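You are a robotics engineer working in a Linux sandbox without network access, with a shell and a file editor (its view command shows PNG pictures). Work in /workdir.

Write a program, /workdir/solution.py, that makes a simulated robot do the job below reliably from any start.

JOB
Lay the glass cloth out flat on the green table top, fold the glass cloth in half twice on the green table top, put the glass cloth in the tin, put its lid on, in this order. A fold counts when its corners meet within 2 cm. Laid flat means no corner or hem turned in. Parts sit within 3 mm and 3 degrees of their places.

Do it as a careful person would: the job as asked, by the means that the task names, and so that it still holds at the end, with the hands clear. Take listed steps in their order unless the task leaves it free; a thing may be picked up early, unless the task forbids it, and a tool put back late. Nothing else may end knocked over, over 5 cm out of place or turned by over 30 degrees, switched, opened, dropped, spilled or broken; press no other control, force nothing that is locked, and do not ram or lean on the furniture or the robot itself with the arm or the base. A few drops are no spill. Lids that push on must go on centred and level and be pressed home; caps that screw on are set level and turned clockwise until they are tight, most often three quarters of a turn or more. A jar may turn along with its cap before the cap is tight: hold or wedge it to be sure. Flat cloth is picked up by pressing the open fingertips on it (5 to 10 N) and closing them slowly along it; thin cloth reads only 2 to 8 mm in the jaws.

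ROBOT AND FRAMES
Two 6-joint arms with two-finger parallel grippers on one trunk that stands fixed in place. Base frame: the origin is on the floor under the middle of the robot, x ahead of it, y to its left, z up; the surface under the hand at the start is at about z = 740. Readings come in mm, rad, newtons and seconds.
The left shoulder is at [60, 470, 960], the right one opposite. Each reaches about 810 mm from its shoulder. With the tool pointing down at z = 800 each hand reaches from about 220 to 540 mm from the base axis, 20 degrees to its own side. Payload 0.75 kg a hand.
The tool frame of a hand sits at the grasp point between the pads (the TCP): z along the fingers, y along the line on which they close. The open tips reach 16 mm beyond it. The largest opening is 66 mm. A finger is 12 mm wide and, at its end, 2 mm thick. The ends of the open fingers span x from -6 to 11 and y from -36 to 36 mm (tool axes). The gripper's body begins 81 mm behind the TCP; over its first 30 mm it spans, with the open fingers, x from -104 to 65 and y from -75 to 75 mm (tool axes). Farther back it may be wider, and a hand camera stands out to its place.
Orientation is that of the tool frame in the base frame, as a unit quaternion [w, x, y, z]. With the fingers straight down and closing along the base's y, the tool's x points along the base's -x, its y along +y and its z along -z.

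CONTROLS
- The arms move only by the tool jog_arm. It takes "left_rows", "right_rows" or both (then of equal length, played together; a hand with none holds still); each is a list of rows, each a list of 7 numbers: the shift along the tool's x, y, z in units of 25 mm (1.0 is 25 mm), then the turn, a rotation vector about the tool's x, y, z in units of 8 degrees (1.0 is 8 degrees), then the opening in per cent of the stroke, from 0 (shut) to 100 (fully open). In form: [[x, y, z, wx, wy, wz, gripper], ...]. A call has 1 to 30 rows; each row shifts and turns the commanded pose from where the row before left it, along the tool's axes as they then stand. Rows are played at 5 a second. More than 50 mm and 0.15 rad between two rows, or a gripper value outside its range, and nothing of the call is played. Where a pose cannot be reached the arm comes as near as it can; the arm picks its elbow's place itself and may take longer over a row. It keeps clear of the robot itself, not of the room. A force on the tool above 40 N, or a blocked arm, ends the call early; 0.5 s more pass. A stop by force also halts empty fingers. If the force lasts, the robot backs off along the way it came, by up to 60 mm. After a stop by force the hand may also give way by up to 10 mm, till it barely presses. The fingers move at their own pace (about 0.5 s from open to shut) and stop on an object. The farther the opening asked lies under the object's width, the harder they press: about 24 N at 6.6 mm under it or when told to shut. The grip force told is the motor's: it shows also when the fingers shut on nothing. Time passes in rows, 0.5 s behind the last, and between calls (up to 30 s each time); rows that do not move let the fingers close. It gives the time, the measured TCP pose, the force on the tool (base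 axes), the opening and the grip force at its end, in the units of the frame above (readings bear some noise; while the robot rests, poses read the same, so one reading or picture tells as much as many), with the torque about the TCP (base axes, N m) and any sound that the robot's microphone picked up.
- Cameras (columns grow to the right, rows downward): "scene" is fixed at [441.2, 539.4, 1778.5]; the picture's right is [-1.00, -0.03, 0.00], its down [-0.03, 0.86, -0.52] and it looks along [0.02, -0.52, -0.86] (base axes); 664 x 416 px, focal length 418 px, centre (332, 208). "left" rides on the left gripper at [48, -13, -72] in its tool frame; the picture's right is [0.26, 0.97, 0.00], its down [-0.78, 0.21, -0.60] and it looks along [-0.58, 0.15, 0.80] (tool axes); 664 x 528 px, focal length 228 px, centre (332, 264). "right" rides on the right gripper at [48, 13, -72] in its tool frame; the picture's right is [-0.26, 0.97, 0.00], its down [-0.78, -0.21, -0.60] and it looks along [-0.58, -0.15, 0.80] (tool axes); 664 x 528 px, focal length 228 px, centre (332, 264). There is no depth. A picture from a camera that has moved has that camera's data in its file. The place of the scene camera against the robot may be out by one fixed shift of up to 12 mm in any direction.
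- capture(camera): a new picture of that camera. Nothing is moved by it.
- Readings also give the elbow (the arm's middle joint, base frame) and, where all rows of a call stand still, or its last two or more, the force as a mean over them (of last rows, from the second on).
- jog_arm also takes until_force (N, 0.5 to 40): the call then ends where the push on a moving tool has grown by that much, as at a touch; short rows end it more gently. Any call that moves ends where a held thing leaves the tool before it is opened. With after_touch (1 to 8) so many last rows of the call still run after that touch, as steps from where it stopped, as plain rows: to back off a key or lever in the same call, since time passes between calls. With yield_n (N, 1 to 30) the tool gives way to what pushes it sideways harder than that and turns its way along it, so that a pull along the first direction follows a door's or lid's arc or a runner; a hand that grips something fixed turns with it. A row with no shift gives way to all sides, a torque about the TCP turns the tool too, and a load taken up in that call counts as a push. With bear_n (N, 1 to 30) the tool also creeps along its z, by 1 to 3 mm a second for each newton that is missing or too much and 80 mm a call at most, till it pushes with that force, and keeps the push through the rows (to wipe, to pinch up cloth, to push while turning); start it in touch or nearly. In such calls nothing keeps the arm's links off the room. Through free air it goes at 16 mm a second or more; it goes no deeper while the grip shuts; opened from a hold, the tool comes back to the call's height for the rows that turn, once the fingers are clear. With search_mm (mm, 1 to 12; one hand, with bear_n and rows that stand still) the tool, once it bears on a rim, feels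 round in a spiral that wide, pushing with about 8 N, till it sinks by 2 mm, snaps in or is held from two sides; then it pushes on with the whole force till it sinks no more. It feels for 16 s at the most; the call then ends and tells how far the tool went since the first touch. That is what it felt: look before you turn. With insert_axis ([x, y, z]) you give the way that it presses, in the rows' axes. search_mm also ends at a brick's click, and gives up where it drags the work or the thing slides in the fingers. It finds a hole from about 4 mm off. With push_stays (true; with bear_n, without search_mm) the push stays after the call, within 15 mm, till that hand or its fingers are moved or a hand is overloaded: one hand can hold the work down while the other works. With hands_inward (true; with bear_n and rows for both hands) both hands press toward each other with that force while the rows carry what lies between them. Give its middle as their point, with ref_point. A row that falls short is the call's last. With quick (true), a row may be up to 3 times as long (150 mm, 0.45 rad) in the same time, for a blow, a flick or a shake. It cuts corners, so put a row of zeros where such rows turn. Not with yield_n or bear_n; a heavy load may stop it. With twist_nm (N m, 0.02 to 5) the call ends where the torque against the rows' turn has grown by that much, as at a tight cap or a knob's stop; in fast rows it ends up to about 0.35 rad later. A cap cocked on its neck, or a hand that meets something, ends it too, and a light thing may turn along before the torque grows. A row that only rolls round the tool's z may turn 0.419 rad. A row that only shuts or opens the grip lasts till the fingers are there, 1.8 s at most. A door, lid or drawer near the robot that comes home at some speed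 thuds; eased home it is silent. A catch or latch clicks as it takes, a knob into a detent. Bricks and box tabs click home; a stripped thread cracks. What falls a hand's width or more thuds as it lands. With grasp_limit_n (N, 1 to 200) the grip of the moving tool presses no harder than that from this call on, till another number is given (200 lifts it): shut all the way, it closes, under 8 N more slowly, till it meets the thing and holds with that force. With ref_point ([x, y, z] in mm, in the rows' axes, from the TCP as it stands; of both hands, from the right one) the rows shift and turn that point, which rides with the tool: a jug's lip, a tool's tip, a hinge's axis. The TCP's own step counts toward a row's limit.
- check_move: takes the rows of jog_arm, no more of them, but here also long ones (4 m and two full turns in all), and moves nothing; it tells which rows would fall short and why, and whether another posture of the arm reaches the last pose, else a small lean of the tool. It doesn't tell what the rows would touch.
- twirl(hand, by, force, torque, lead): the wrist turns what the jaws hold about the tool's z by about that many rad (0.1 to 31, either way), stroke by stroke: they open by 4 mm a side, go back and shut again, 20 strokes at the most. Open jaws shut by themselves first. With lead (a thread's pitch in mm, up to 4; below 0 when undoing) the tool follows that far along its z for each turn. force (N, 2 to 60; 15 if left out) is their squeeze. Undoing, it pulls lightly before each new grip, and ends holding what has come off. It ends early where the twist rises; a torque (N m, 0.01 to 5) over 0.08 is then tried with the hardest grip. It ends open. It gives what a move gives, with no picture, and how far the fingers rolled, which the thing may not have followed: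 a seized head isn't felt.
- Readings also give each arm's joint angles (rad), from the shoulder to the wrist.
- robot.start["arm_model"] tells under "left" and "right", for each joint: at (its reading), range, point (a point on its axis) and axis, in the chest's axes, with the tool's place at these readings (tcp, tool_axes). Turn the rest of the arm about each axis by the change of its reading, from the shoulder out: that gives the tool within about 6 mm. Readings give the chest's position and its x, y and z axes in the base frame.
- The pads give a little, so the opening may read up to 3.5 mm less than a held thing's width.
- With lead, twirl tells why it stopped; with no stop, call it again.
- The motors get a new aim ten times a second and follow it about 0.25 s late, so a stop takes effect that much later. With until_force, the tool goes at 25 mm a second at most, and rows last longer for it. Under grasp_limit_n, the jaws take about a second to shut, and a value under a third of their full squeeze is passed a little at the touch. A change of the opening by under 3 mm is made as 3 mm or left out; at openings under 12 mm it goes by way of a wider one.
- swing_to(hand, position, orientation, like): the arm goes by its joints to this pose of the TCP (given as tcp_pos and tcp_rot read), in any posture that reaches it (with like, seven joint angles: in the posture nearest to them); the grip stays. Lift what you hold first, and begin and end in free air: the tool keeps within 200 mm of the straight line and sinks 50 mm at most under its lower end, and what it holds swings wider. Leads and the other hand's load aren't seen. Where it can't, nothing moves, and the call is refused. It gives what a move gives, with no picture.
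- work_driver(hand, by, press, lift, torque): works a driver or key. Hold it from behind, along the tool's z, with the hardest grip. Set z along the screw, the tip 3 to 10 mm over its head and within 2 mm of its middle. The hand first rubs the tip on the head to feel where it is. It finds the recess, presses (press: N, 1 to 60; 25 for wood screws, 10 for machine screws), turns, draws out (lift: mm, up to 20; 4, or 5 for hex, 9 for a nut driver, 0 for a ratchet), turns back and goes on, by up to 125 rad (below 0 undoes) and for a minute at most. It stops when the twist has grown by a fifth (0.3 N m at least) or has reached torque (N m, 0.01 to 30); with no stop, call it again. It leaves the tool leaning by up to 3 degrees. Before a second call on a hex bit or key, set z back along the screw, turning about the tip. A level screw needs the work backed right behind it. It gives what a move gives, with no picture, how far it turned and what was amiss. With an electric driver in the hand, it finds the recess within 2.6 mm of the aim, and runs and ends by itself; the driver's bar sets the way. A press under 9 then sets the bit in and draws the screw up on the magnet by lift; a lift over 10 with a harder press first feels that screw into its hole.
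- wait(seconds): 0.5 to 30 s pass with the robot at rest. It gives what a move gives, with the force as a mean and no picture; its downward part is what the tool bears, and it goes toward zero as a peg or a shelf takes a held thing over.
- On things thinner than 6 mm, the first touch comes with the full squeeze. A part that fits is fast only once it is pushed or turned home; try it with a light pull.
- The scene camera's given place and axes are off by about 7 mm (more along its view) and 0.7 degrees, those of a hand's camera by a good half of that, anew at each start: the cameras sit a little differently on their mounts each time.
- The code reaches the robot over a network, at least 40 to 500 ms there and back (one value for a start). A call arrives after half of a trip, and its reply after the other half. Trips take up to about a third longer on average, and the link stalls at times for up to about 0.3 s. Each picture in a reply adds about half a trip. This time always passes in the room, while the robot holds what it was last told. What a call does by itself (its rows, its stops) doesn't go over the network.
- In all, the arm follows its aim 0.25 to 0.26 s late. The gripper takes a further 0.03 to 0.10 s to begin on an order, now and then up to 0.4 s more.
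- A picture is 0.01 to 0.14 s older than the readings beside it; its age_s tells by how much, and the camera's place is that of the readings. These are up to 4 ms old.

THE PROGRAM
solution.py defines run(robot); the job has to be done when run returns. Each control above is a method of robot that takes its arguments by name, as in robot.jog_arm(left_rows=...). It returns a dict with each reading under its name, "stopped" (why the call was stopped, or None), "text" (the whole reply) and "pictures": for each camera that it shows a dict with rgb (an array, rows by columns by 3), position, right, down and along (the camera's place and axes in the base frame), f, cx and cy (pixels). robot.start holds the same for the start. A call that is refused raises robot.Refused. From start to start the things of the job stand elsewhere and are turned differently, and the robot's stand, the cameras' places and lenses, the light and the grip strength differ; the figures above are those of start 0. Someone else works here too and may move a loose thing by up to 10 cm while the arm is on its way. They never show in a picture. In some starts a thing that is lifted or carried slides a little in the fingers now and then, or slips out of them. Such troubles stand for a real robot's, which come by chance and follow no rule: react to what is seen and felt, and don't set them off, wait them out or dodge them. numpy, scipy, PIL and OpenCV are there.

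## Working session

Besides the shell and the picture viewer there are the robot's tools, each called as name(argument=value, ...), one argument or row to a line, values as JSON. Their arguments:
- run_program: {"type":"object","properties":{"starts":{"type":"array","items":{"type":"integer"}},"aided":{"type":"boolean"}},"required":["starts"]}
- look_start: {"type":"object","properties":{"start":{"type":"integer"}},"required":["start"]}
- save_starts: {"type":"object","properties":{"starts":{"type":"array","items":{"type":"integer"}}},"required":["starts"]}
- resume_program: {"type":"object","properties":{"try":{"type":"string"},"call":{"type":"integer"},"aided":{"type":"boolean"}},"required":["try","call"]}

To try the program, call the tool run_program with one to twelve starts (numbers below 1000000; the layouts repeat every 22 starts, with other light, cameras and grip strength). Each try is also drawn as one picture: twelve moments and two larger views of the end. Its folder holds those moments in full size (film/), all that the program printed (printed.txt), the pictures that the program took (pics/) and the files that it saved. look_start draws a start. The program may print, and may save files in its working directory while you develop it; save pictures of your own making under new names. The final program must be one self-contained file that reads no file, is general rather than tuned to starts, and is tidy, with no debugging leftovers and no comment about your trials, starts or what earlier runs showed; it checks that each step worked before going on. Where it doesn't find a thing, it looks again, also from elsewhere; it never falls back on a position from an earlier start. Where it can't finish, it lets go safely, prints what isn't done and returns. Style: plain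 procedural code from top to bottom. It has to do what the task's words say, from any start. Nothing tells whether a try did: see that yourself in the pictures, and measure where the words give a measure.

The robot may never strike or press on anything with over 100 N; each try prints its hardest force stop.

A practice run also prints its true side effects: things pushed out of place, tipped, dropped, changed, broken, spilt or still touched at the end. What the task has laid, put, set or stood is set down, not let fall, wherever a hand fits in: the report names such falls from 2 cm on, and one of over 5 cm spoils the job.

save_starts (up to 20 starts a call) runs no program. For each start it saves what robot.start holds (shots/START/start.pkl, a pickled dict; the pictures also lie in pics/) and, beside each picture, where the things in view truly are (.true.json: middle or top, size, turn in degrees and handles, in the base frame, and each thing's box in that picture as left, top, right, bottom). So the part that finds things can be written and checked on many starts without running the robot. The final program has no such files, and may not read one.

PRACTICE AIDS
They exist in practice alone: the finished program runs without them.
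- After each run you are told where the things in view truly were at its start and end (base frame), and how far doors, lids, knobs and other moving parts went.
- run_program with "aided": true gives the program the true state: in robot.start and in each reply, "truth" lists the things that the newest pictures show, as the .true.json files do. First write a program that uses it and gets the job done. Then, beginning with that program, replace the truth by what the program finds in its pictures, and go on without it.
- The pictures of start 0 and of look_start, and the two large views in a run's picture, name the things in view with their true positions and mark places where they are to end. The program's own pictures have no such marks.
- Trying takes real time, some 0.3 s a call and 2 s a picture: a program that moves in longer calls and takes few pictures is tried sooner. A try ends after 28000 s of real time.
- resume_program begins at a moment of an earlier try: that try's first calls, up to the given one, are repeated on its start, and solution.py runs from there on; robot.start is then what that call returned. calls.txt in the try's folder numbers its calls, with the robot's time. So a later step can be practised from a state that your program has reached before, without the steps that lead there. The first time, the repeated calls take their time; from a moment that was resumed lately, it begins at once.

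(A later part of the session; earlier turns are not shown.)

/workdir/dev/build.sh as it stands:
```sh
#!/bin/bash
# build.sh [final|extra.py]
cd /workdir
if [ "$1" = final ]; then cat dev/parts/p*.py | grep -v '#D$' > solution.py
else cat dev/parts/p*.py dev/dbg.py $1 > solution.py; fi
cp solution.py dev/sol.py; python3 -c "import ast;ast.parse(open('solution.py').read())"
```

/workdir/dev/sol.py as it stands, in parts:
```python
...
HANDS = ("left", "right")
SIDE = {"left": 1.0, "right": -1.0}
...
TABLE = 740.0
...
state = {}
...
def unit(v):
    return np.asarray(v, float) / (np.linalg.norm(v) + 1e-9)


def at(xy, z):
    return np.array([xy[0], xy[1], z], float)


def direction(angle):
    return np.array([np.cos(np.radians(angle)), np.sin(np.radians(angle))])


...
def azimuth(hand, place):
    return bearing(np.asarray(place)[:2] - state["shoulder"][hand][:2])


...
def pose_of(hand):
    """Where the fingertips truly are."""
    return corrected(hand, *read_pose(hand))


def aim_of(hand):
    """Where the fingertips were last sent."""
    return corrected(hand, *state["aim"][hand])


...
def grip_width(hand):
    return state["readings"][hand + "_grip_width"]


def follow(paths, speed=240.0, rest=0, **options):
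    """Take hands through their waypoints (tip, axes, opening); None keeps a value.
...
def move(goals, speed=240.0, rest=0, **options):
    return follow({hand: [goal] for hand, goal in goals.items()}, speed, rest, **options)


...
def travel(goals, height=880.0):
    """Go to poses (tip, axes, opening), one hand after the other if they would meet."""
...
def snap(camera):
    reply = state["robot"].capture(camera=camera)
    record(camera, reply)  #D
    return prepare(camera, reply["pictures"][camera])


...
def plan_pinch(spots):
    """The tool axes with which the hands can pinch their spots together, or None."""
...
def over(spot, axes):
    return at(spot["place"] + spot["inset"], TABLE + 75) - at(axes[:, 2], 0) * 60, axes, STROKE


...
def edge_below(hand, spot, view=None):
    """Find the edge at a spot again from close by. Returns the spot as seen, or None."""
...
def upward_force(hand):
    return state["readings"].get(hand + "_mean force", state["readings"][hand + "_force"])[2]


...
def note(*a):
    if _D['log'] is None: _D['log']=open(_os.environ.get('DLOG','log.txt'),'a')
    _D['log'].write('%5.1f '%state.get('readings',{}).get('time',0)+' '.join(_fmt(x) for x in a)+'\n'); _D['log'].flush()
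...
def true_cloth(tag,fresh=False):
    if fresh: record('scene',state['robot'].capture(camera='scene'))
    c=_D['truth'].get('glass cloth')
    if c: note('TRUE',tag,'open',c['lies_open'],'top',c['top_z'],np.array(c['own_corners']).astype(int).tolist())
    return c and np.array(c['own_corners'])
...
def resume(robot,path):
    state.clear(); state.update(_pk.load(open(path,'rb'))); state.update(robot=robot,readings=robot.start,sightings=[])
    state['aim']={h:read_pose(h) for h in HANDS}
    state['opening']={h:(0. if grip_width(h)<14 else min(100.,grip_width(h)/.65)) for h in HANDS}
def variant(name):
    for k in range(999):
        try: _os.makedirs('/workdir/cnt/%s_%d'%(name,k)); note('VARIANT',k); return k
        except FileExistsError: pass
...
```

View /workdir/view/a.png

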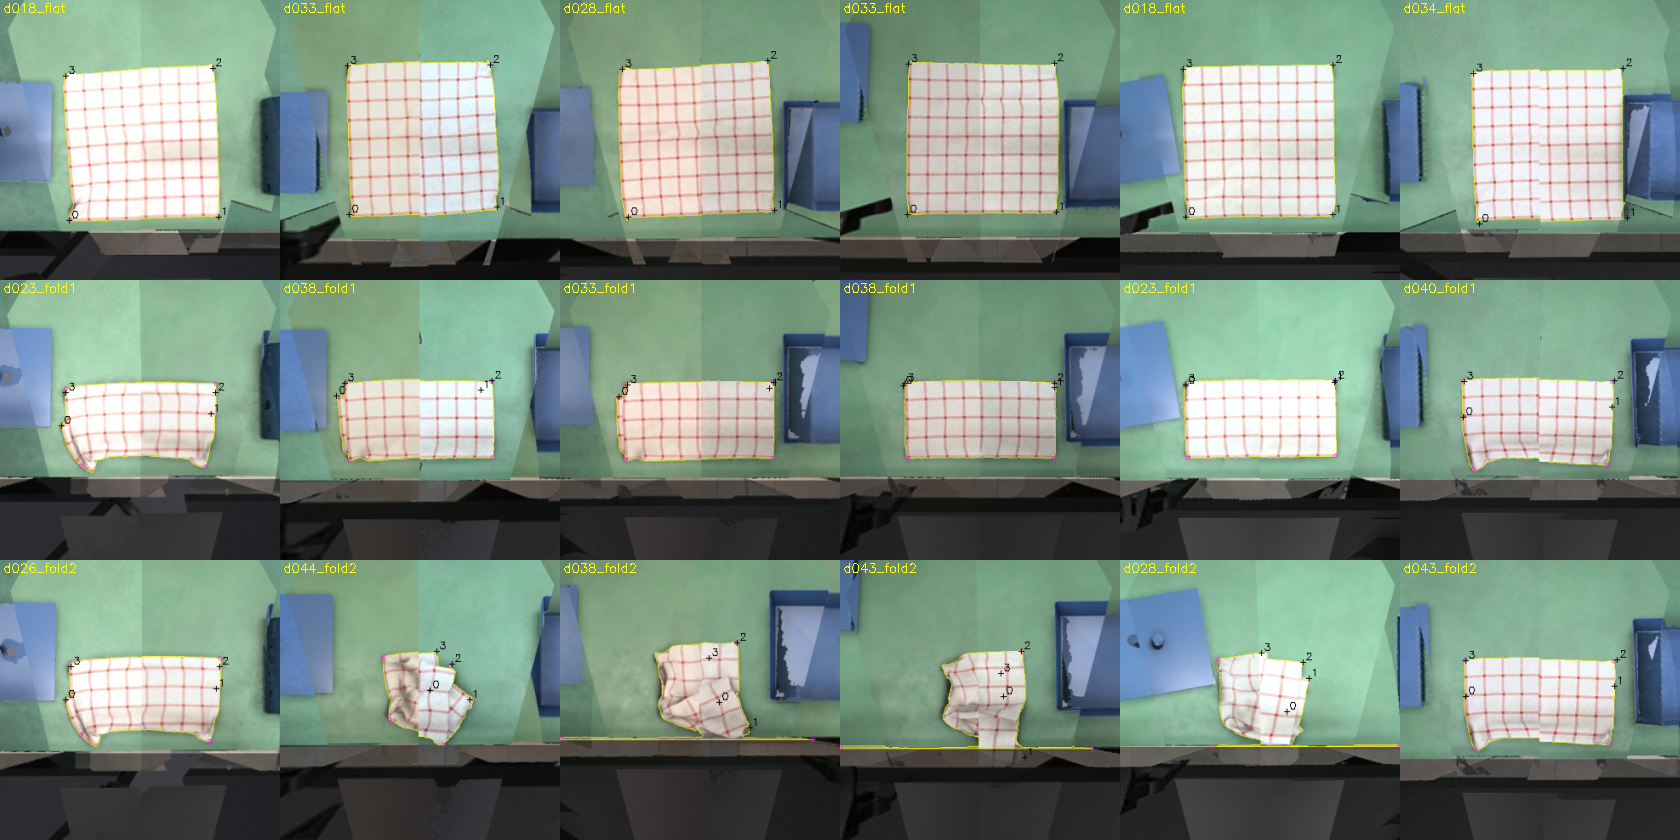

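```bash
cd /workdir && cat dev/pp.py; for s in 9 7; do echo == $s; awk '/STATE flat/{f=1} f' runs/013_start$s/log.txt | cut -c1-125 | sed -n '1,200p' | grep -vE "^ *[0-9.]+ +(hem|find)" | awk '/STATE fold1/{f=1} f' | head -44; done
```

```text
import sys; sys.path.insert(0,'/workdir/dev')
import dl,cv2,numpy as np,re
ims=[]
for a in sys.argv[2:]:
    run,s,*ts=a.split(':'); caps=dl.load('/workdir/runs/%s_start%s'%(run,s))
    for t in ts:
        h='left' if t[-1]=='l' else 'right'; t=float(t[:-1])
        cs=[c for c in caps if c['cam']==h and c['read']['time']>t][:2]
        for c in cs:
            x=345 if h=='right' else 319
            im=cv2.resize(c['pic']['rgb'][165:285,x-70:x+70],None,fx=1.9,fy=1.9,interpolation=cv2.INTER_CUBIC)
            cv2.putText(im,'%s %.0f%s g%.1f'%(s,t,h[0],c['read'][h+'_grip_width']),(2,12),0,.45,(0,0,255),1); ims.append(im)
dl.grid(ims,6,sys.argv[1])
== 9
261.4 STATE fold1
265.8   . l [430.5 -53.0 821.2] lag [5.0 0.26 6.2] hd -89 tl 32 F [0.70 -1.30 2.40] g 66.0 w1224
265.8   . r [278.8 -101.0 816.6] lag [6.7 -1.83 1.57] hd 91 tl 12 F [0.50 1.50 2.40] g 66.0 w1224
265.8 edge left [438.1 -84.8] [444.0 -83.1]
265.8 edge right [260.0 -86.9] [263.4 -87.0]
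268.5   . l [433.5 -81.5 747.9] lag [1.47 3.4 -1.12] hd -89 tl 31 F [-7.0 8.6 1.70] g 40.1 w1232
268.5   . r [279.2 -90.7 749.0] lag [3.8 -4.0 -0.03] hd 91 tl 11 F [-2.20 -3.1 1.10] g 40.1 w1232
270.8   . l [435.3 -84.2 747.8] lag [4.7 4.1 -1.17] hd -88 tl 32 F [-6.4 7.1 2.80] g 40.1 w1244
270.8   . r [272.6 -84.0 749.3] lag [0.94 -1.22 0.26] hd 91 tl 12 F [-1.00 0.10 1.90] g 40.1 w1244
270.8 landing left=[3.2 0.72 7.8] right=[-2.85 2.74 9.3]
272.8   . l [439.8 -92.8 747.4] lag [9.2 -4.5 18.8] hd -88 tl 33 F [-5.8 7.3 12.3] g 40.3 w1257
272.8   . r [276.3 -79.9 744.2] lag [4.7 2.78 8.7] hd 91 tl 12 F [-3.8 -4.2 14.1] g 39.6 w1257
272.8 pressed left=([9.2 -4.5 7.4] 9.8) right=([4.7 2.79 4.2] 11.5)
275.6   . l [429.3 -101.5 747.7] lag [-1.24 -13.1 19.1] hd -90 tl 34 F [-5.8 4.9 10.7] g 2.20 w1282
275.6   . r [284.4 -79.9 744.6] lag [12.8 2.87 9.1] hd 90 tl 13 F [-0.50 -3.1 11.2] g 3.1 w1282
278.0   . l [424.2 -95.2 747.5] lag [-6.4 -6.9 -4.5] hd -90 tl 32 F [5.3 -8.2 -0.60] g 2.20 w1306
278.0   . r [280.6 -85.9 745.6] lag [8.9 -3.2 -6.4] hd 91 tl 11 F [4.3 3.4 -2.90] g 2.20 w1306
282.1   . l [408.3 -141.3 941.9] lag [3.3 4.0 -1.64] hd -87 tl 48 F [-5.2 8.1 -0.50] g 1.90 w1345
282.1   . r [274.4 -144.8 937.2] lag [-0.60 0.50 -6.4] hd 92 tl 7 F [3.1 5.1 0.00] g 1.90 w1345
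282.1 TRUE fold hang open 0.17 top 949.0 ((291 -103 742) (340 -203 741) (400 -206 772) (436 -102 802))
288.4   . l [406.9 61.7 752.4] lag [1.95 -6.0 6.4] hd -87 tl 41 F [1.40 -2.20 1.70] g 1.90 w1389
288.4   . r [283.1 63.1 746.7] lag [8.1 -4.5 0.74] hd 93 tl 11 F [-3.2 -7.0 4.0] g 1.90 w1389
289.5   . l [406.2 61.8 749.7] lag [1.17 -5.9 6.7] hd -87 tl 41 F [0.30 -1.70 2.50] g 1.90 w1400
289.5   . r [283.5 64.1 746.2] lag [8.4 -3.6 3.2] hd 93 tl 11 F [-2.30 -7.0 6.6] g 1.90 w1400
291.2   . l [406.0 61.9 749.2] lag [0.96 -5.8 6.2] hd -87 tl 41 F [0.90 -0.80 1.30] g 34.1 w1416
291.2   . r [283.5 66.0 746.7] lag [8.5 -1.62 3.7] hd 92 tl 12 F [-2.50 -5.7 7.9] g 33.6 w1416
292.6   . l [402.1 66.4 820.5] lag [-2.91 -1.30 -9.5] hd -87 tl 40 F [1.40 -0.40 -2.20] g 34.1 w1426
292.6   . r [279.9 61.8 808.4] lag [4.9 -5.9 -21.6] hd 93 tl 10 F [-0.20 -0.20 -3.2] g 34.1 w1426
293.9   . l [401.8 67.5 820.1] lag [-3.2 -0.13 -9.9] hd -87 tl 40 F [-0.20 -0.10 -3.6] g 66.0 w1428
293.9   . r [279.7 61.7 808.9] lag [4.7 -5.9 -21.1] hd 93 tl 9 F [-0.40 0.70 -2.70] g 66.0 w1428
293.9 TRUE rel open 0.30 top 779.0 ((290 -66 741) (366 -119 741) (406 -105 744) (426 -6 741))
293.9 FOLD2 True
299.2   . l [313.4 183.4 1006.8] lag [-2.20 2.52 -7.6] hd -89 tl 15 F [1.30 -0.70 -2.20] g 66.0 w1439
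299.2   . r [319.4 -191.3 1009.0] lag [3.8 -1.34 -5.3] hd 90 tl 14 F [3.7 4.3 0.40] g 66.0 w1439
299.2 TRUE survey open 0.30 top 779.0 ((290 -66 741) (366 -119 741) (406 -105 744) (426 -6 741))
299.2 STATE end
== 7
402.5 STATE fold1
407.2   . l [425.9 47.4 820.3] lag [1.83 -1.44 5.3] hd -90 tl 16 F [1.60 -1.20 1.30] g 66.0 w1812
407.2   . r [268.0 13.1 823.7] lag [1.36 0.59 8.7] hd 80 tl 20 F [0.00 0.90 1.70] g 65.7 w1812
407.2 edge left [436.0 32.3] [438.9 32.5]
407.2 edge right [258.2 32.7] [263.7 32.4]
410.1   . l [426.1 33.5 749.7] lag [-0.87 1.24 0.74] hd -90 tl 16 F [-4.6 4.2 1.60] g 39.9 w1818
410.1   . r [274.1 30.6 751.8] lag [-1.62 -2.06 2.83] hd 80 tl 19 F [-1.50 -3.8 1.70] g 39.9 w1818
412.4   . l [427.6 31.2 749.6] lag [-0.17 0.20 0.55] hd -90 tl 16 F [-2.80 3.8 2.70] g 39.9 w1821
412.4   . r [275.8 33.5 751.7] lag [-1.53 -1.21 2.73] hd 80 tl 19 F [-3.1 -4.4 2.10] g 39.9 w1821
412.4 landing left=[0.69 -1.04 9.6] right=[0.09 0.85 11.7]
414.4   . l [431.3 25.7 745.5] lag [3.5 -5.3 13.6] hd -90 tl 17 F [-5.0 4.6 11.2] g 40.3 w1827
414.4   . r [278.7 38.7 744.0] lag [1.34 4.0 11.4] hd 80 tl 21 F [-2.30 -4.7 8.9] g 39.9 w1827
414.4 pressed left=([3.5 -5.3 5.5] 10.1) right=([1.34 4.0 4.0] 6.9)
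417.2   . l [423.9 19.5 745.5] lag [-3.9 -11.5 13.6] hd -91 tl 17 F [-6.6 6.2 12.4] g 2.30 w1841
417.2   . r [288.2 36.1 744.2] lag [10.8 1.35 11.6] hd 80 tl 21 F [-0.90 -3.0 6.9] g 2.00 w1841
419.7   . l [421.0 23.2 746.0] lag [-6.8 -7.8 -6.0] hd -91 tl 16 F [3.4 -5.3 1.20] g 2.30 w1854
419.7   . r [285.3 30.1 744.5] lag [7.9 -4.6 -7.5] hd 80 tl 19 F [2.70 3.7 -2.60] g 2.00 w1854
424.6   . l [398.8 -125.3 938.9] lag [-2.11 2.65 -4.7] hd -89 tl 43 F [-5.9 7.7 -2.20] g 2.30 w1878
424.6   . r [280.6 -126.8 943.3] lag [1.50 1.23 -0.29] hd 81 tl 20 F [2.40 3.7 -1.10] g 2.00 w1878
424.6 TRUE fold hang open 0.19 top 957.0 ((335 -73 741) (258 -144 741) (422 -136 805) (404 -79 783))
430.9   . l [401.4 77.5 751.4] lag [0.45 -7.5 5.4] hd -89 tl 41 F [0.60 -1.80 2.00] g 2.30 w1905
430.9   . r [283.5 81.9 749.5] lag [4.4 -3.1 3.5] hd 81 tl 23 F [-1.80 -6.1 2.30] g 2.00 w1905
431.9   . l [401.1 77.4 750.4] lag [0.13 -7.6 7.4] hd -89 tl 41 F [0.00 -0.40 4.6] g 2.30 w1909
431.9   . r [283.5 81.9 748.0] lag [4.4 -3.1 5.0] hd 81 tl 23 F [-2.30 -5.3 4.3] g 2.00 w1909
434.5   . l [401.6 76.7 751.1] lag [0.68 -8.3 8.1] hd -89 tl 41 F [0.50 -0.60 0.20] g 34.3 w1920
434.5   . r [283.3 83.0 747.2] lag [4.2 -2.01 4.2] hd 81 tl 24 F [-1.10 -2.20 1.50] g 34.0 w1920
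436.2   . l [395.7 83.3 820.7] lag [-5.3 -1.73 -9.3] hd -89 tl 40 F [1.10 -1.10 -2.10] g 34.3 w1926
436.2   . r [280.4 77.2 814.3] lag [1.35 -7.8 -15.7] hd 81 tl 22 F [0.90 1.00 -3.4] g 34.0 w1926
437.4   . l [394.8 83.7 821.0] lag [-6.1 -1.31 -9.0] hd -89 tl 40 F [1.80 -0.20 -2.50] g 66.0 w1927
437.4   . r [280.5 76.9 814.9] lag [1.41 -8.1 -15.1] hd 81 tl 22 F [0.90 0.40 -3.0] g 66.0 w1927
437.4 TRUE rel open 0.33 top 783.0 ((333 -41 741) (188 -91 736) (439 -83 741) (388 -34 741))
437.4 FOLD2 True
442.6   . l [320.6 200.3 1005.6] lag [-2.19 1.61 -8.8] hd -90 tl 15 F [1.10 0.40 -2.90] g 66.0 w1937
442.6   . r [324.0 -168.3 1012.9] lag [1.21 3.8 -1.48] hd 90 tl 15 F [3.4 3.2 0.30] g 66.0 w1937
442.6 TRUE survey open 0.33 top 783.0 ((333 -41 741) (188 -91 736) (439 -83 741) (388 -34 741))
442.6 STATE end
```

```bash
cd /workdir && python3 dev/pp.py b 013:9:272l:272r:281l:281r 013:7:414l:414r:424l:424r 013:5:303l:303r 013:3:336l:336r && ls view/b.png; grep -E " g [0-9]\.|pressed" runs/013_start5/log.txt | tail -14 | cut -c1-120
```

```text
view/b.png
287.2   . r [270.8 -128.5 750.3] lag [3.8 4.9 4.3] hd 88 tl 1 F [1.20 1.90 2.00] g 2.30 w1434
288.0   . l [272.2 200.8 748.2] lag [5.2 -4.3 5.2] hd -92 tl 1 F [0.00 0.10 2.80] g 2.80 w1440
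288.0   . r [270.7 -128.5 748.4] lag [3.7 4.9 5.4] hd 88 tl 1 F [1.40 1.00 2.50] g 2.30 w1440
302.4 pressed left=([6.2 -4.5 5.8] 9.5) right=([-0.29 3.8 2.37] 6.1)
304.0   . l [424.7 25.8 745.6] lag [-0.91 -11.2 13.6] hd -99 tl 17 F [-4.8 3.0 10.9] g 2.10 w1483
304.0   . r [282.2 40.8 742.5] lag [13.1 1.40 10.0] hd 80 tl 17 F [1.60 -0.40 4.7] g 1.80 w1483
305.2   . l [421.6 30.5 745.6] lag [-3.9 -6.5 -6.4] hd -100 tl 16 F [3.6 -5.3 0.30] g 2.10 w1492
305.2   . r [278.7 36.0 744.3] lag [9.6 -3.4 -7.7] hd 80 tl 15 F [4.6 5.6 -2.60] g 1.80 w1492
309.8   . l [408.2 -126.3 941.0] lag [3.7 1.72 -2.58] hd -98 tl 51 F [-6.7 7.2 0.60] g 2.10 w1514
309.8   . r [276.9 -122.9 940.6] lag [1.43 5.1 -2.98] hd 82 tl 4 F [2.60 6.3 -0.20] g 1.80 w1514
314.3   . l [405.2 75.9 752.1] lag [0.66 -9.1 6.1] hd -99 tl 45 F [2.10 -2.60 2.80] g 2.10 w1538
314.3   . r [279.4 81.7 747.2] lag [4.0 -3.3 1.22] hd 81 tl 12 F [-3.2 -7.5 1.60] g 1.80 w1538
315.0   . l [405.3 75.8 752.1] lag [0.76 -9.2 9.1] hd -99 tl 45 F [0.60 -1.00 4.9] g 2.10 w1541
315.0   . r [279.8 82.6 744.8] lag [4.3 -2.41 1.82] hd 82 tl 12 F [-2.90 -6.9 2.50] g 1.80 w1541
```

View /workdir/view/b.png

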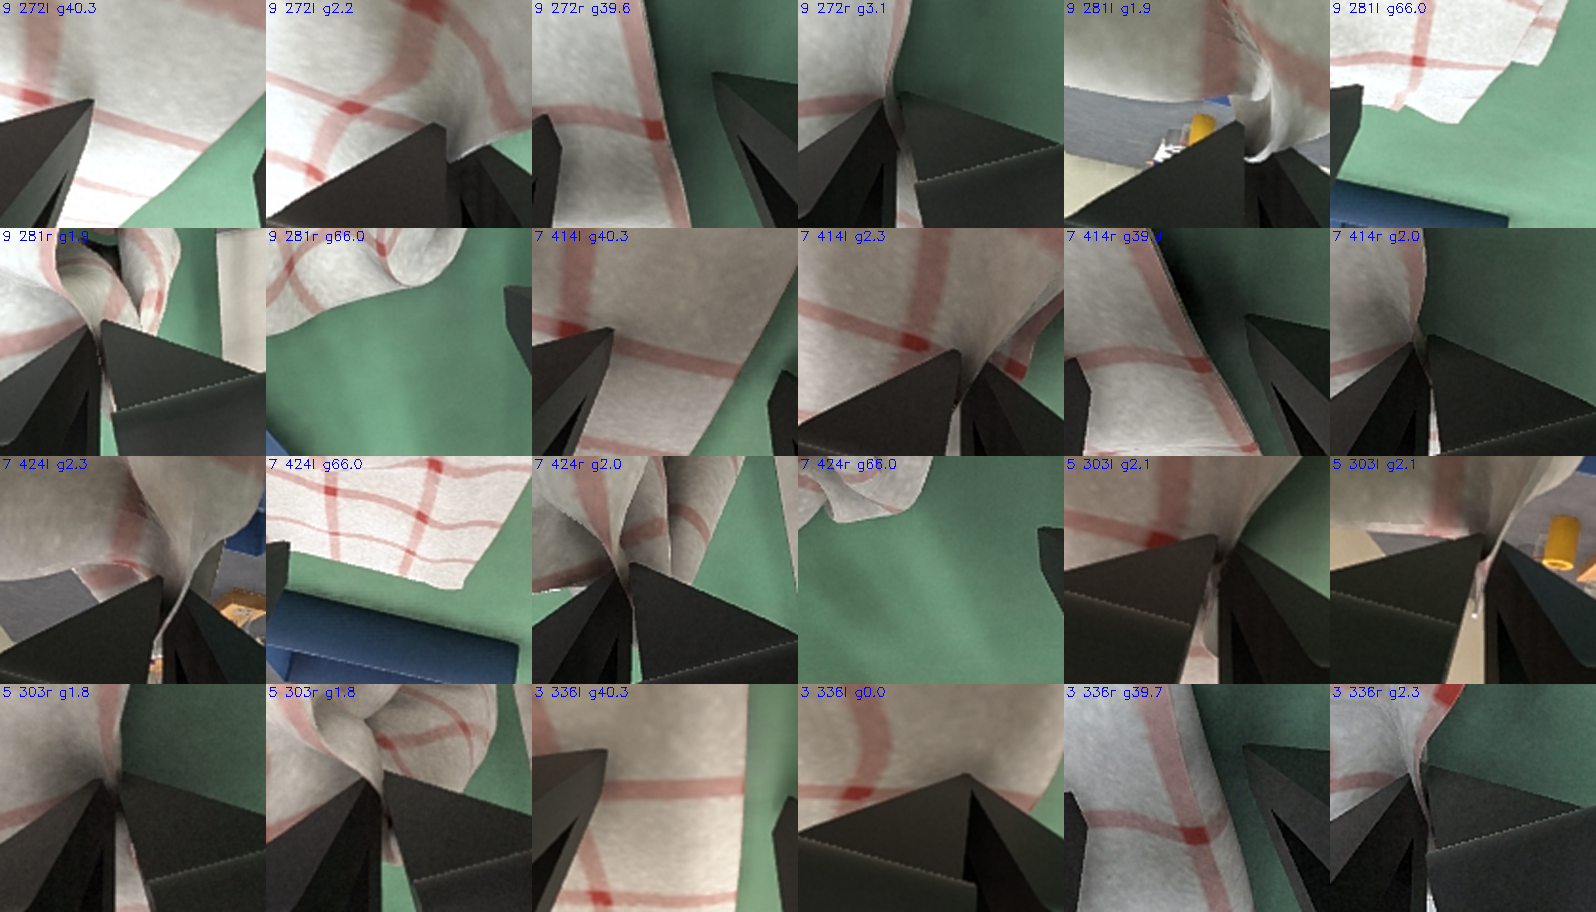

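```bash
cd /workdir && grep -nE "^ *(1[6-9][0-9])\b" runs/013_start9/calls.txt | sed -n '10,30p' | cut -c1-90; head -3 runs/013_start9/calls.txt | cut -c1-200
cat > dev/x5.py <<'EOF'

FLAT_TRIES=8; PRESS_PICS=False
def round_hook(attempt,faults): return faults
# style, opening, inset, force, roll, closing rows
VS=[(('scoop',40,12,5,8,1),('fin',60,14,12,0,12)),
    (('scoop',60,22,10,5,12),('scoop',40,10,8,15,8)),
    (('fin',44,12,20,0,1),('scoop',60,15,8,25,12)),
    (('fin',66,5,6,0,14),('scoop',30,6,8,8,6))]
def xpinch(spots,axes,P):
    def descend(places, **options):
        follow({hand: [(at(place + 9 * direction(azimuth(hand, place) + 90), TABLE + 38+up[hand]), axes[hand], spots[hand]["opening"]),
                       (at(place, TABLE + 20+up[hand]), None, None), (at(place, TABLE + 9+up[hand]), None, None)]
                for hand, place in places.items()}, speed=130, **options)
    up={h:abs(axes[h][2,1])*spots[h]['opening']/2 for h in spots}
    aims = {hand: spot["place"] + spot["inset"] for hand, spot in spots.items()}
    descend(aims)
    places = {hand: 2 * aim - pose_of(hand)[0][:2] for hand, aim in aims.items()}
    descend(places, rest=3)
    free = {hand: upward_force(hand) for hand in places}
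    spring = {hand: (np.linalg.norm(place - state["shoulder"][hand][:2]) / 430) ** 2 for hand, place in places.items()}
    depths = {hand: P[hand][3] * (0.25 + spring[hand]) - 2 for hand in places}
    move({hand: (at(places[hand], TABLE - depths[hand]+up[hand]), None, None) for hand in places}, speed=50, rest=3)
    note("pressed", {hand: (pose_of(hand)[0] - at(aims[hand], TABLE), upward_force(hand) - free[hand], np.degrees(np.arcsin(pose_of(hand)[1][2,1])),np.degrees(np.arcsin(axes[hand][2,1]))) for hand, place in places.items()})
    [snap(h) for h in spots]
    n=max(P[h][5] for h in spots)
    paths={}
    for h in spots:
        paths[h]=[]
        for k in range(1,n+1):
            s=max(0,1-k/P[h][5]); w=spots[h]['opening']*s
            paths[h].append((at(places[h],TABLE-depths[h]+up[h]*s),None,w if w>=12 else 0))
    follow(paths,rest=3)
    note('closed',{h:(pose_of(h)[0] - at(aims[h], TABLE),grip_width(h)) for h in spots})
    [snap(h) for h in spots]
def run(robot):
    resume(robot,'/workdir/runs/013_start9/state_fold1.pkl')
    k=variant(NAME); P=dict(zip(HANDS,VS[k%len(VS)])); note('P',P)
    c=true_cloth('start',True)
    a,b=c[3][:2],c[2][:2]; u=unit(b-a)
    spots={}
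    for h,p in (('left',a+45*u),('right',b-45*u)):
        st,op,ins,F,roll,n=P[h]
        spots[h]=dict(place=p,inward=180.,care=1.,closing=180. if st=='scoop' else 90.,opening=float(op),inset=ins*direction(180))
    axes=plan_pinch(spots)
    for h in HANDS: axes[h]=Rotation.from_euler('y',P[h][4],degrees=True).as_matrix()@axes[h]
    travel({h:over(spots[h],axes[h]) for h in spots},height=865.)
    spots={h:edge_below(h,s) for h,s in spots.items()}
    xpinch(spots,axes,P)
    move({h:(at(aim_of(h)[0],TABLE+130)-[30,SIDE[h]*10,0],None,None) for h in HANDS},speed=100,rest=2)
    [snap(h) for h in spots]
    c=true_cloth('lifted',True)
    print('RESULT',P,'left',grip_width('left'),c[[3,0],2],'right',grip_width('right'),c[[2,1],2])
NAME='two'
EOF
dev/build.sh dev/x5.py
```

```text
169:169 254.7 s jog_arm
170:170 256.2 s jog_arm
171:171 257.5 s jog_arm
172:172 257.9 s capture
173:173 258.4 s capture
174:174 258.9 s capture
175:175 261.4 s jog_arm
176:176 261.8 s capture
177:177 262.3 s capture
178:178 262.8 s capture
179:179 265.8 s jog_arm
180:180 266.1 s capture
181:181 266.7 s capture
182:182 268.5 s jog_arm
183:183 270.8 s jog_arm
184:184 272.8 s jog_arm
185:185 273.2 s capture
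186:186 273.7 s capture
187:187 275.6 s jog_arm
188:188 276.0 s capture
189:189 276.5 s capture
1 3.0 s jog_arm
2 3.4 s capture
3 4.0 s capture
```

resume_program(
  try="runs/013_start9",
  call=178,
  aided=true,
)

```text
start 9: the program ran to its end; ended at 286 s after 16 calls; force stops 0; side effects: gc cloth is still touched; picture: runs/014_start9/film.png
truly, at the start (base frame, mm): glass cloth middle [476.0, -150.0, 759.0], its own corners [[386.0, -132.0, 741.0], [399.0, -252.0, 741.0], [546.0, -132.0, 741.0], [444.0, -41.0, 741.0]], 24% lying open; green table top top [570.0, -135.0, 740.0], turned 90.0 degrees; tin top [410.0, -480.0, 744.0], turned -90.0 degrees; tin lid middle [408.0, 161.0, 757.0], turned -57.0 degrees; tin middle [410.0, -480.0, 765.0], turned -90.0 degrees
truly, at the end (base frame, mm): glass cloth middle [361.0, -97.0, 788.0], its own corners [[467.0, 44.0, 747.0], [415.0, -205.0, 828.0], [419.0, -217.0, 834.0], [390.0, 79.0, 860.0]], 38% lying open; green table top top [570.0, -135.0, 740.0], turned 90.0 degrees; tin top [410.0, -480.0, 744.0], turned -90.0 degrees; tin lid middle [445.0, 239.0, 757.0], turned -80.0 degrees; tin middle [410.0, -480.0, 765.0], turned -90.0 degrees; tube sleeve middle [411.0, 429.0, 775.0], turned -90.0 degrees; blue sample tube middle [459.0, 429.0, 785.0], turned -90.0 degrees; yellow sample tube middle [507.0, 429.0, 785.0], turned -90.0 degrees; tube sleeve middle [411.0, 475.0, 775.0], turned -90.0 degrees
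RESULT {'left': ('scoop', 40, 12, 5, 8, 1), 'right': ('fin', 60, 14, 12, 0, 12)} left 1.9 [860. 747.] right 4.3 [834. 828.]
```

```bash
cd /workdir; ls -d runs/014*; cat runs/014*/printed.txt; grep -E "pressed|closed|TRUE|LOST" runs/014*/log.txt | cut -c1-170
```

```text
runs/014_start9
RESULT {'left': ('scoop', 40, 12, 5, 8, 1), 'right': ('fin', 60, 14, 12, 0, 12)} left 1.9 [860. 747.] right 4.3 [834. 828.]
262.8 TRUE start open 0.50 top 754.0 ((428 94 745) (437 -258 741) (441 -260 748) (432 93 753))
274.4 pressed left=([-1.12 0.50 7.0] -0.03 -7.3 -8.0) right=([-2.34 -0.13 3.4] 14.4 0.69 0.00)
279.9 LOST left stopped in row 9 (right hand): the held thing left the tool; the commanded pose is now the measured one [428.6 43.1 764.6] [420.9 56.5 746.5] time: 279.9
279.9 LOST right stopped in row 9 (right hand): the held thing left the tool; the commanded pose is now the measured one [432.7 -207.3 760.9] [426.8 -218.7 742.9] time: 2
279.9 closed left=([-1.97 -6.4 10.7] 1.90) right=([1.15 6.0 4.3] 13.2)
283.8 TRUE lifted open 0.38 top 873.0 ((467 44 747) (415 -205 828) (419 -217 834) (390 79 860))
```

resume_program(
  try="runs/013_start9",
  call=178,
  aided=true,
)

```text
start 9: the program ran to its end; ended at 294 s after 16 calls; force stops 0; side effects: gc cloth is still touched; picture: runs/015_start9/film.png
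truly, at the start (base frame, mm): glass cloth middle [476.0, -150.0, 759.0], its own corners [[386.0, -132.0, 741.0], [399.0, -252.0, 741.0], [546.0, -132.0, 741.0], [444.0, -41.0, 741.0]], 24% lying open; green table top top [570.0, -135.0, 740.0], turned 90.0 degrees; tin top [410.0, -480.0, 744.0], turned -90.0 degrees; tin lid middle [408.0, 161.0, 757.0], turned -57.0 degrees; tin middle [410.0, -480.0, 765.0], turned -90.0 degrees
truly, at the end (base frame, mm): glass cloth middle [368.0, -75.0, 794.0], its own corners [[407.0, 72.0, 868.0], [408.0, -245.0, 859.0], [395.0, -249.0, 871.0], [396.0, 87.0, 876.0]], 30% lying open; green table top top [570.0, -135.0, 740.0], turned 90.0 degrees; tin top [410.0, -480.0, 744.0], turned -90.0 degrees; tin lid middle [445.0, 239.0, 757.0], turned -80.0 degrees; tin middle [410.0, -480.0, 765.0], turned -90.0 degrees; tube sleeve middle [363.0, 429.0, 775.0], turned -90.0 degrees; tube sleeve middle [411.0, 429.0, 775.0], turned -90.0 degrees; blue sample tube middle [459.0, 429.0, 785.0], turned -90.0 degrees; yellow sample tube middle [507.0, 429.0, 785.0], turned -90.0 degrees; tube sleeve middle [411.0, 475.0, 775.0], turned -90.0 degrees; red sample tube middle [459.0, 475.0, 785.0], turned -90.0 degrees
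RESULT {'left': ('scoop', 60, 22, 10, 5, 12), 'right': ('scoop', 40, 10, 8, 15, 8)} left 2.4 [876. 868.] right 2.2 [871. 859.]
```

resume_program(
  try="runs/013_start9",
  call=178,
  aided=true,
)

```text
start 9: the program ran to its end; ended at 283 s after 16 calls; force stops 1, the hardest at 54 N; side effects: gc cloth is still touched; picture: runs/016_start9/film.png
truly, at the start (base frame, mm): glass cloth middle [476.0, -150.0, 759.0], its own corners [[386.0, -132.0, 741.0], [399.0, -252.0, 741.0], [546.0, -132.0, 741.0], [444.0, -41.0, 741.0]], 24% lying open; green table top top [570.0, -135.0, 740.0], turned 90.0 degrees; tin top [410.0, -480.0, 744.0], turned -90.0 degrees; tin lid middle [408.0, 161.0, 757.0], turned -57.0 degrees; tin middle [410.0, -480.0, 765.0], turned -90.0 degrees
truly, at the end (base frame, mm): glass cloth middle [363.0, -79.0, 781.0], its own corners [[418.0, 31.0, 823.0], [460.0, -230.0, 741.0], [391.0, -247.0, 868.0], [419.0, 47.0, 835.0]], 40% lying open; green table top top [570.0, -135.0, 740.0], turned 90.0 degrees; tin top [410.0, -480.0, 744.0], turned -90.0 degrees; tin lid middle [445.0, 239.0, 757.0], turned -80.0 degrees; tin middle [410.0, -480.0, 765.0], turned -90.0 degrees; tube sleeve middle [411.0, 429.0, 775.0], turned -90.0 degrees; blue sample tube middle [459.0, 429.0, 785.0], turned -90.0 degrees; yellow sample tube middle [507.0, 429.0, 785.0], turned -90.0 degrees
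RESULT {'left': ('fin', 44, 12, 20, 0, 1), 'right': ('scoop', 60, 15, 8, 25, 12)} left 4.3 [834. 823.] right 1.9 [868. 741.]
```

resume_program(
  try="runs/013_start9",
  call=178,
  aided=true,
)

```text
start 9: the program ran to its end; ended at 292 s after 16 calls; force stops 0; side effects: gc cloth is still touched; picture: runs/017_start9/film.png
truly, at the start (base frame, mm): glass cloth middle [476.0, -150.0, 759.0], its own corners [[386.0, -132.0, 741.0], [399.0, -252.0, 741.0], [546.0, -132.0, 741.0], [444.0, -41.0, 741.0]], 24% lying open; green table top top [570.0, -135.0, 740.0], turned 90.0 degrees; tin top [410.0, -480.0, 744.0], turned -90.0 degrees; tin lid middle [408.0, 161.0, 757.0], turned -57.0 degrees; tin middle [410.0, -480.0, 765.0], turned -90.0 degrees
truly, at the end (base frame, mm): glass cloth middle [360.0, -71.0, 788.0], its own corners [[395.0, 51.0, 835.0], [476.0, -192.0, 741.0], [387.0, -250.0, 863.0], [400.0, 66.0, 848.0]], 36% lying open; green table top top [570.0, -135.0, 740.0], turned 90.0 degrees; tin top [410.0, -480.0, 744.0], turned -90.0 degrees; tin lid middle [445.0, 239.0, 757.0], turned -80.0 degrees; tin middle [410.0, -480.0, 765.0], turned -90.0 degrees; tube sleeve middle [411.0, 429.0, 775.0], turned -90.0 degrees; blue sample tube middle [459.0, 429.0, 785.0], turned -90.0 degrees; yellow sample tube middle [507.0, 429.0, 785.0], turned -90.0 degrees; tube sleeve middle [411.0, 475.0, 775.0], turned -90.0 degrees; red sample tube middle [459.0, 475.0, 785.0], turned -90.0 degrees; centrifuge tube rack middle [435.0, 475.0, 755.0], turned -90.0 degrees
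RESULT {'left': ('fin', 66, 5, 6, 0, 14), 'right': ('scoop', 30, 6, 8, 8, 6)} left 3.1 [848. 835.] right 1.9 [863. 741.]
```

```bash
cd /workdir; grep -hE "pressed|closed|LOST" runs/01[5-7]*/log.txt | cut -c1-150
```

```text
273.1 pressed left=([3.1 -3.1 5.4] 8.4 -4.0 -5.0) right=([-6.0 -1.21 7.5] 7.3 15.1 15.0)
288.1 closed left=([4.1 -8.5 5.2] 7.4) right=([-1.21 -0.37 3.6] 7.9)
274.8 LOST left None [443.9 42.0 759.2] [426.3 58.3 717.9] time: 274.8
274.8 LOST right None [427.6 -209.3 769.7] [427.8 -212.9 759.8] time: 274.8
274.8 pressed left=([11.6 -11.9 5.5] 23.1 -3.1 0.00) right=([-5.7 -2.50 14.2] 5.8 25.0 25.0)
277.3 LOST left stopped in row 3 (left hand): the force on the tool passed its limit at 54 N (the readings are from after the stop); the commanded pos
277.3 LOST right stopped in row 3 (left hand): the force on the tool passed its limit at 54 N (the readings are from after the stop); the commanded po
277.3 closed left=([14.8 -14.8 8.0] 4.6) right=([-2.69 -2.64 12.2] 49.2)
274.2 pressed left=([1.90 -1.88 5.5] 2.66 -1.30 0.00) right=([-4.0 -2.16 3.3] 4.4 7.7 8.0)
286.2 closed left=([-0.54 -6.4 4.7] 4.8) right=([0.65 0.36 3.8] 7.2)
```

```bash
cd /workdir && cat > dev/rel.py <<'EOF'
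import sys,re,glob,cv2,numpy as np,collections
run=sys.argv[1]; groups=collections.defaultdict(list)
for d in sorted(glob.glob('runs/%s_start*'%run)):
    s=d.split('start')[1]; L=sorted(glob.glob(d+'/d*_rell.png')); R=sorted(glob.glob(d+'/d*_relr.png')); k=0; var=None; lay=None
    for line in open(d+'/log.txt'):
        if ' VAR ' in line: var=tuple(re.findall(r'=(\d+)',line)); lay=None
        if 'STATE flat' in line: break
        m=re.search(r' lay (\S+) (\S+)',line)
        if m: lay='in' if float(m[1])>float(m[2]) else 'out'
        if 'TRUE rel' in line:
            op=float(line.split('open')[1].split()[0])
            if lay and op>.85:
                for f,h in((L[k],'l'),(R[k],'r')):
                    im=cv2.resize(cv2.imread(f)[45:285,45:285],(124,124),interpolation=cv2.INTER_AREA)
                    cv2.putText(im,'%s %s%s %s'%(s,lay,h,line.split()[0][:-2]),(1,10),0,.36,(255,0,0),1); groups[var].append(im)
            k+=1
rows=[]
for v,ims in sorted(groups.items(),key=lambda x:x[0][::-1]):
    print(v,len(ims))
    cv2.putText(ims[0],','.join(v),(1,118),0,.45,(0,0,255),1)
    ims+= [np.zeros((124,124,3),np.uint8)]*(-len(ims)%14)
    rows+=[np.hstack(ims[i:i+14]) for i in range(0,len(ims),14)]
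cv2.imwrite('view/a.png',np.vstack(rows))
EOF
python3 dev/rel.py 013
```

```text
('8', '9', '30', '0') 14
('13', '9', '32', '0') 12
('13', '9', '32', '1') 12
('24', '10', '40', '1') 12
('13', '9', '32', '2') 20
('10', '9', '40', '2') 20
```

View /workdir/view/a.png

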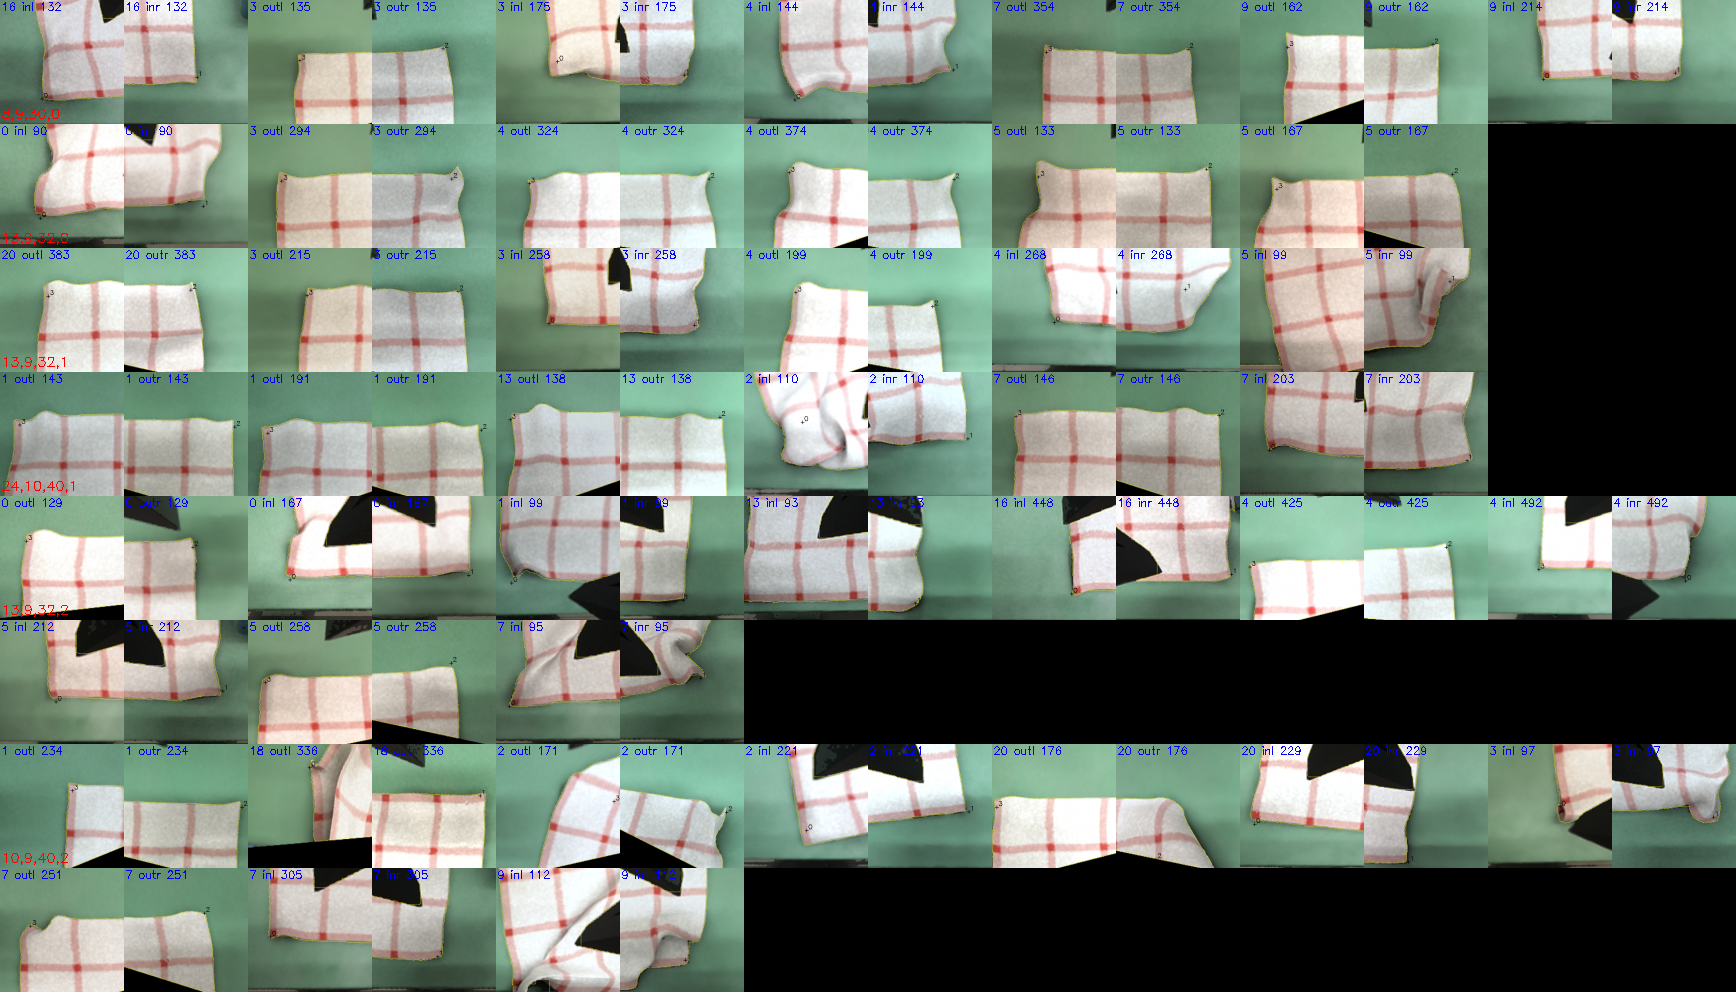

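```bash
cd /workdir && cat > dev/sv.py <<'EOF'
import sys,re,glob,cv2,numpy as np
run=sys.argv[1]; ims=[]
for d in sorted(glob.glob('runs/%s_start*'%run)):
    s=d.split('start')[1]; S=sorted(glob.glob(d+'/d*_survey.png')+glob.glob(d+'/d*_flat.png')); k=0; ang=[]
    for line in open(d+'/log.txt'):
        if 'TRUE survey' in line: op=float(line.split('open')[1].split()[0]); top=line.split('top')[1].split()[0][:3]; ang=[]
        if ' hem [' in line: ang.append(float(line.split('[')[-1].split()[1]))
        if 'ROUND' in line:
            if k<len(S) and op>.9:
                im=cv2.resize(cv2.imread(S[k])[50:280,50:280],(190,190),interpolation=cv2.INTER_AREA)
                cv2.putText(im,'%s r%d o%.2f t%s a%d'%(s,k,op,top,max(ang+[0])),(1,10),0,.4,(255,0,0),1); ims.append(im)
            k+=1
ims+= [np.zeros((190,190,3),np.uint8)]*(-len(ims)%9)
cv2.imwrite('view/a.png',np.vstack([np.hstack(ims[i:i+9]) for i in range(0,len(ims),9)])); print(len(ims))
EOF
python3 dev/sv.py 013
```

```text
45
```

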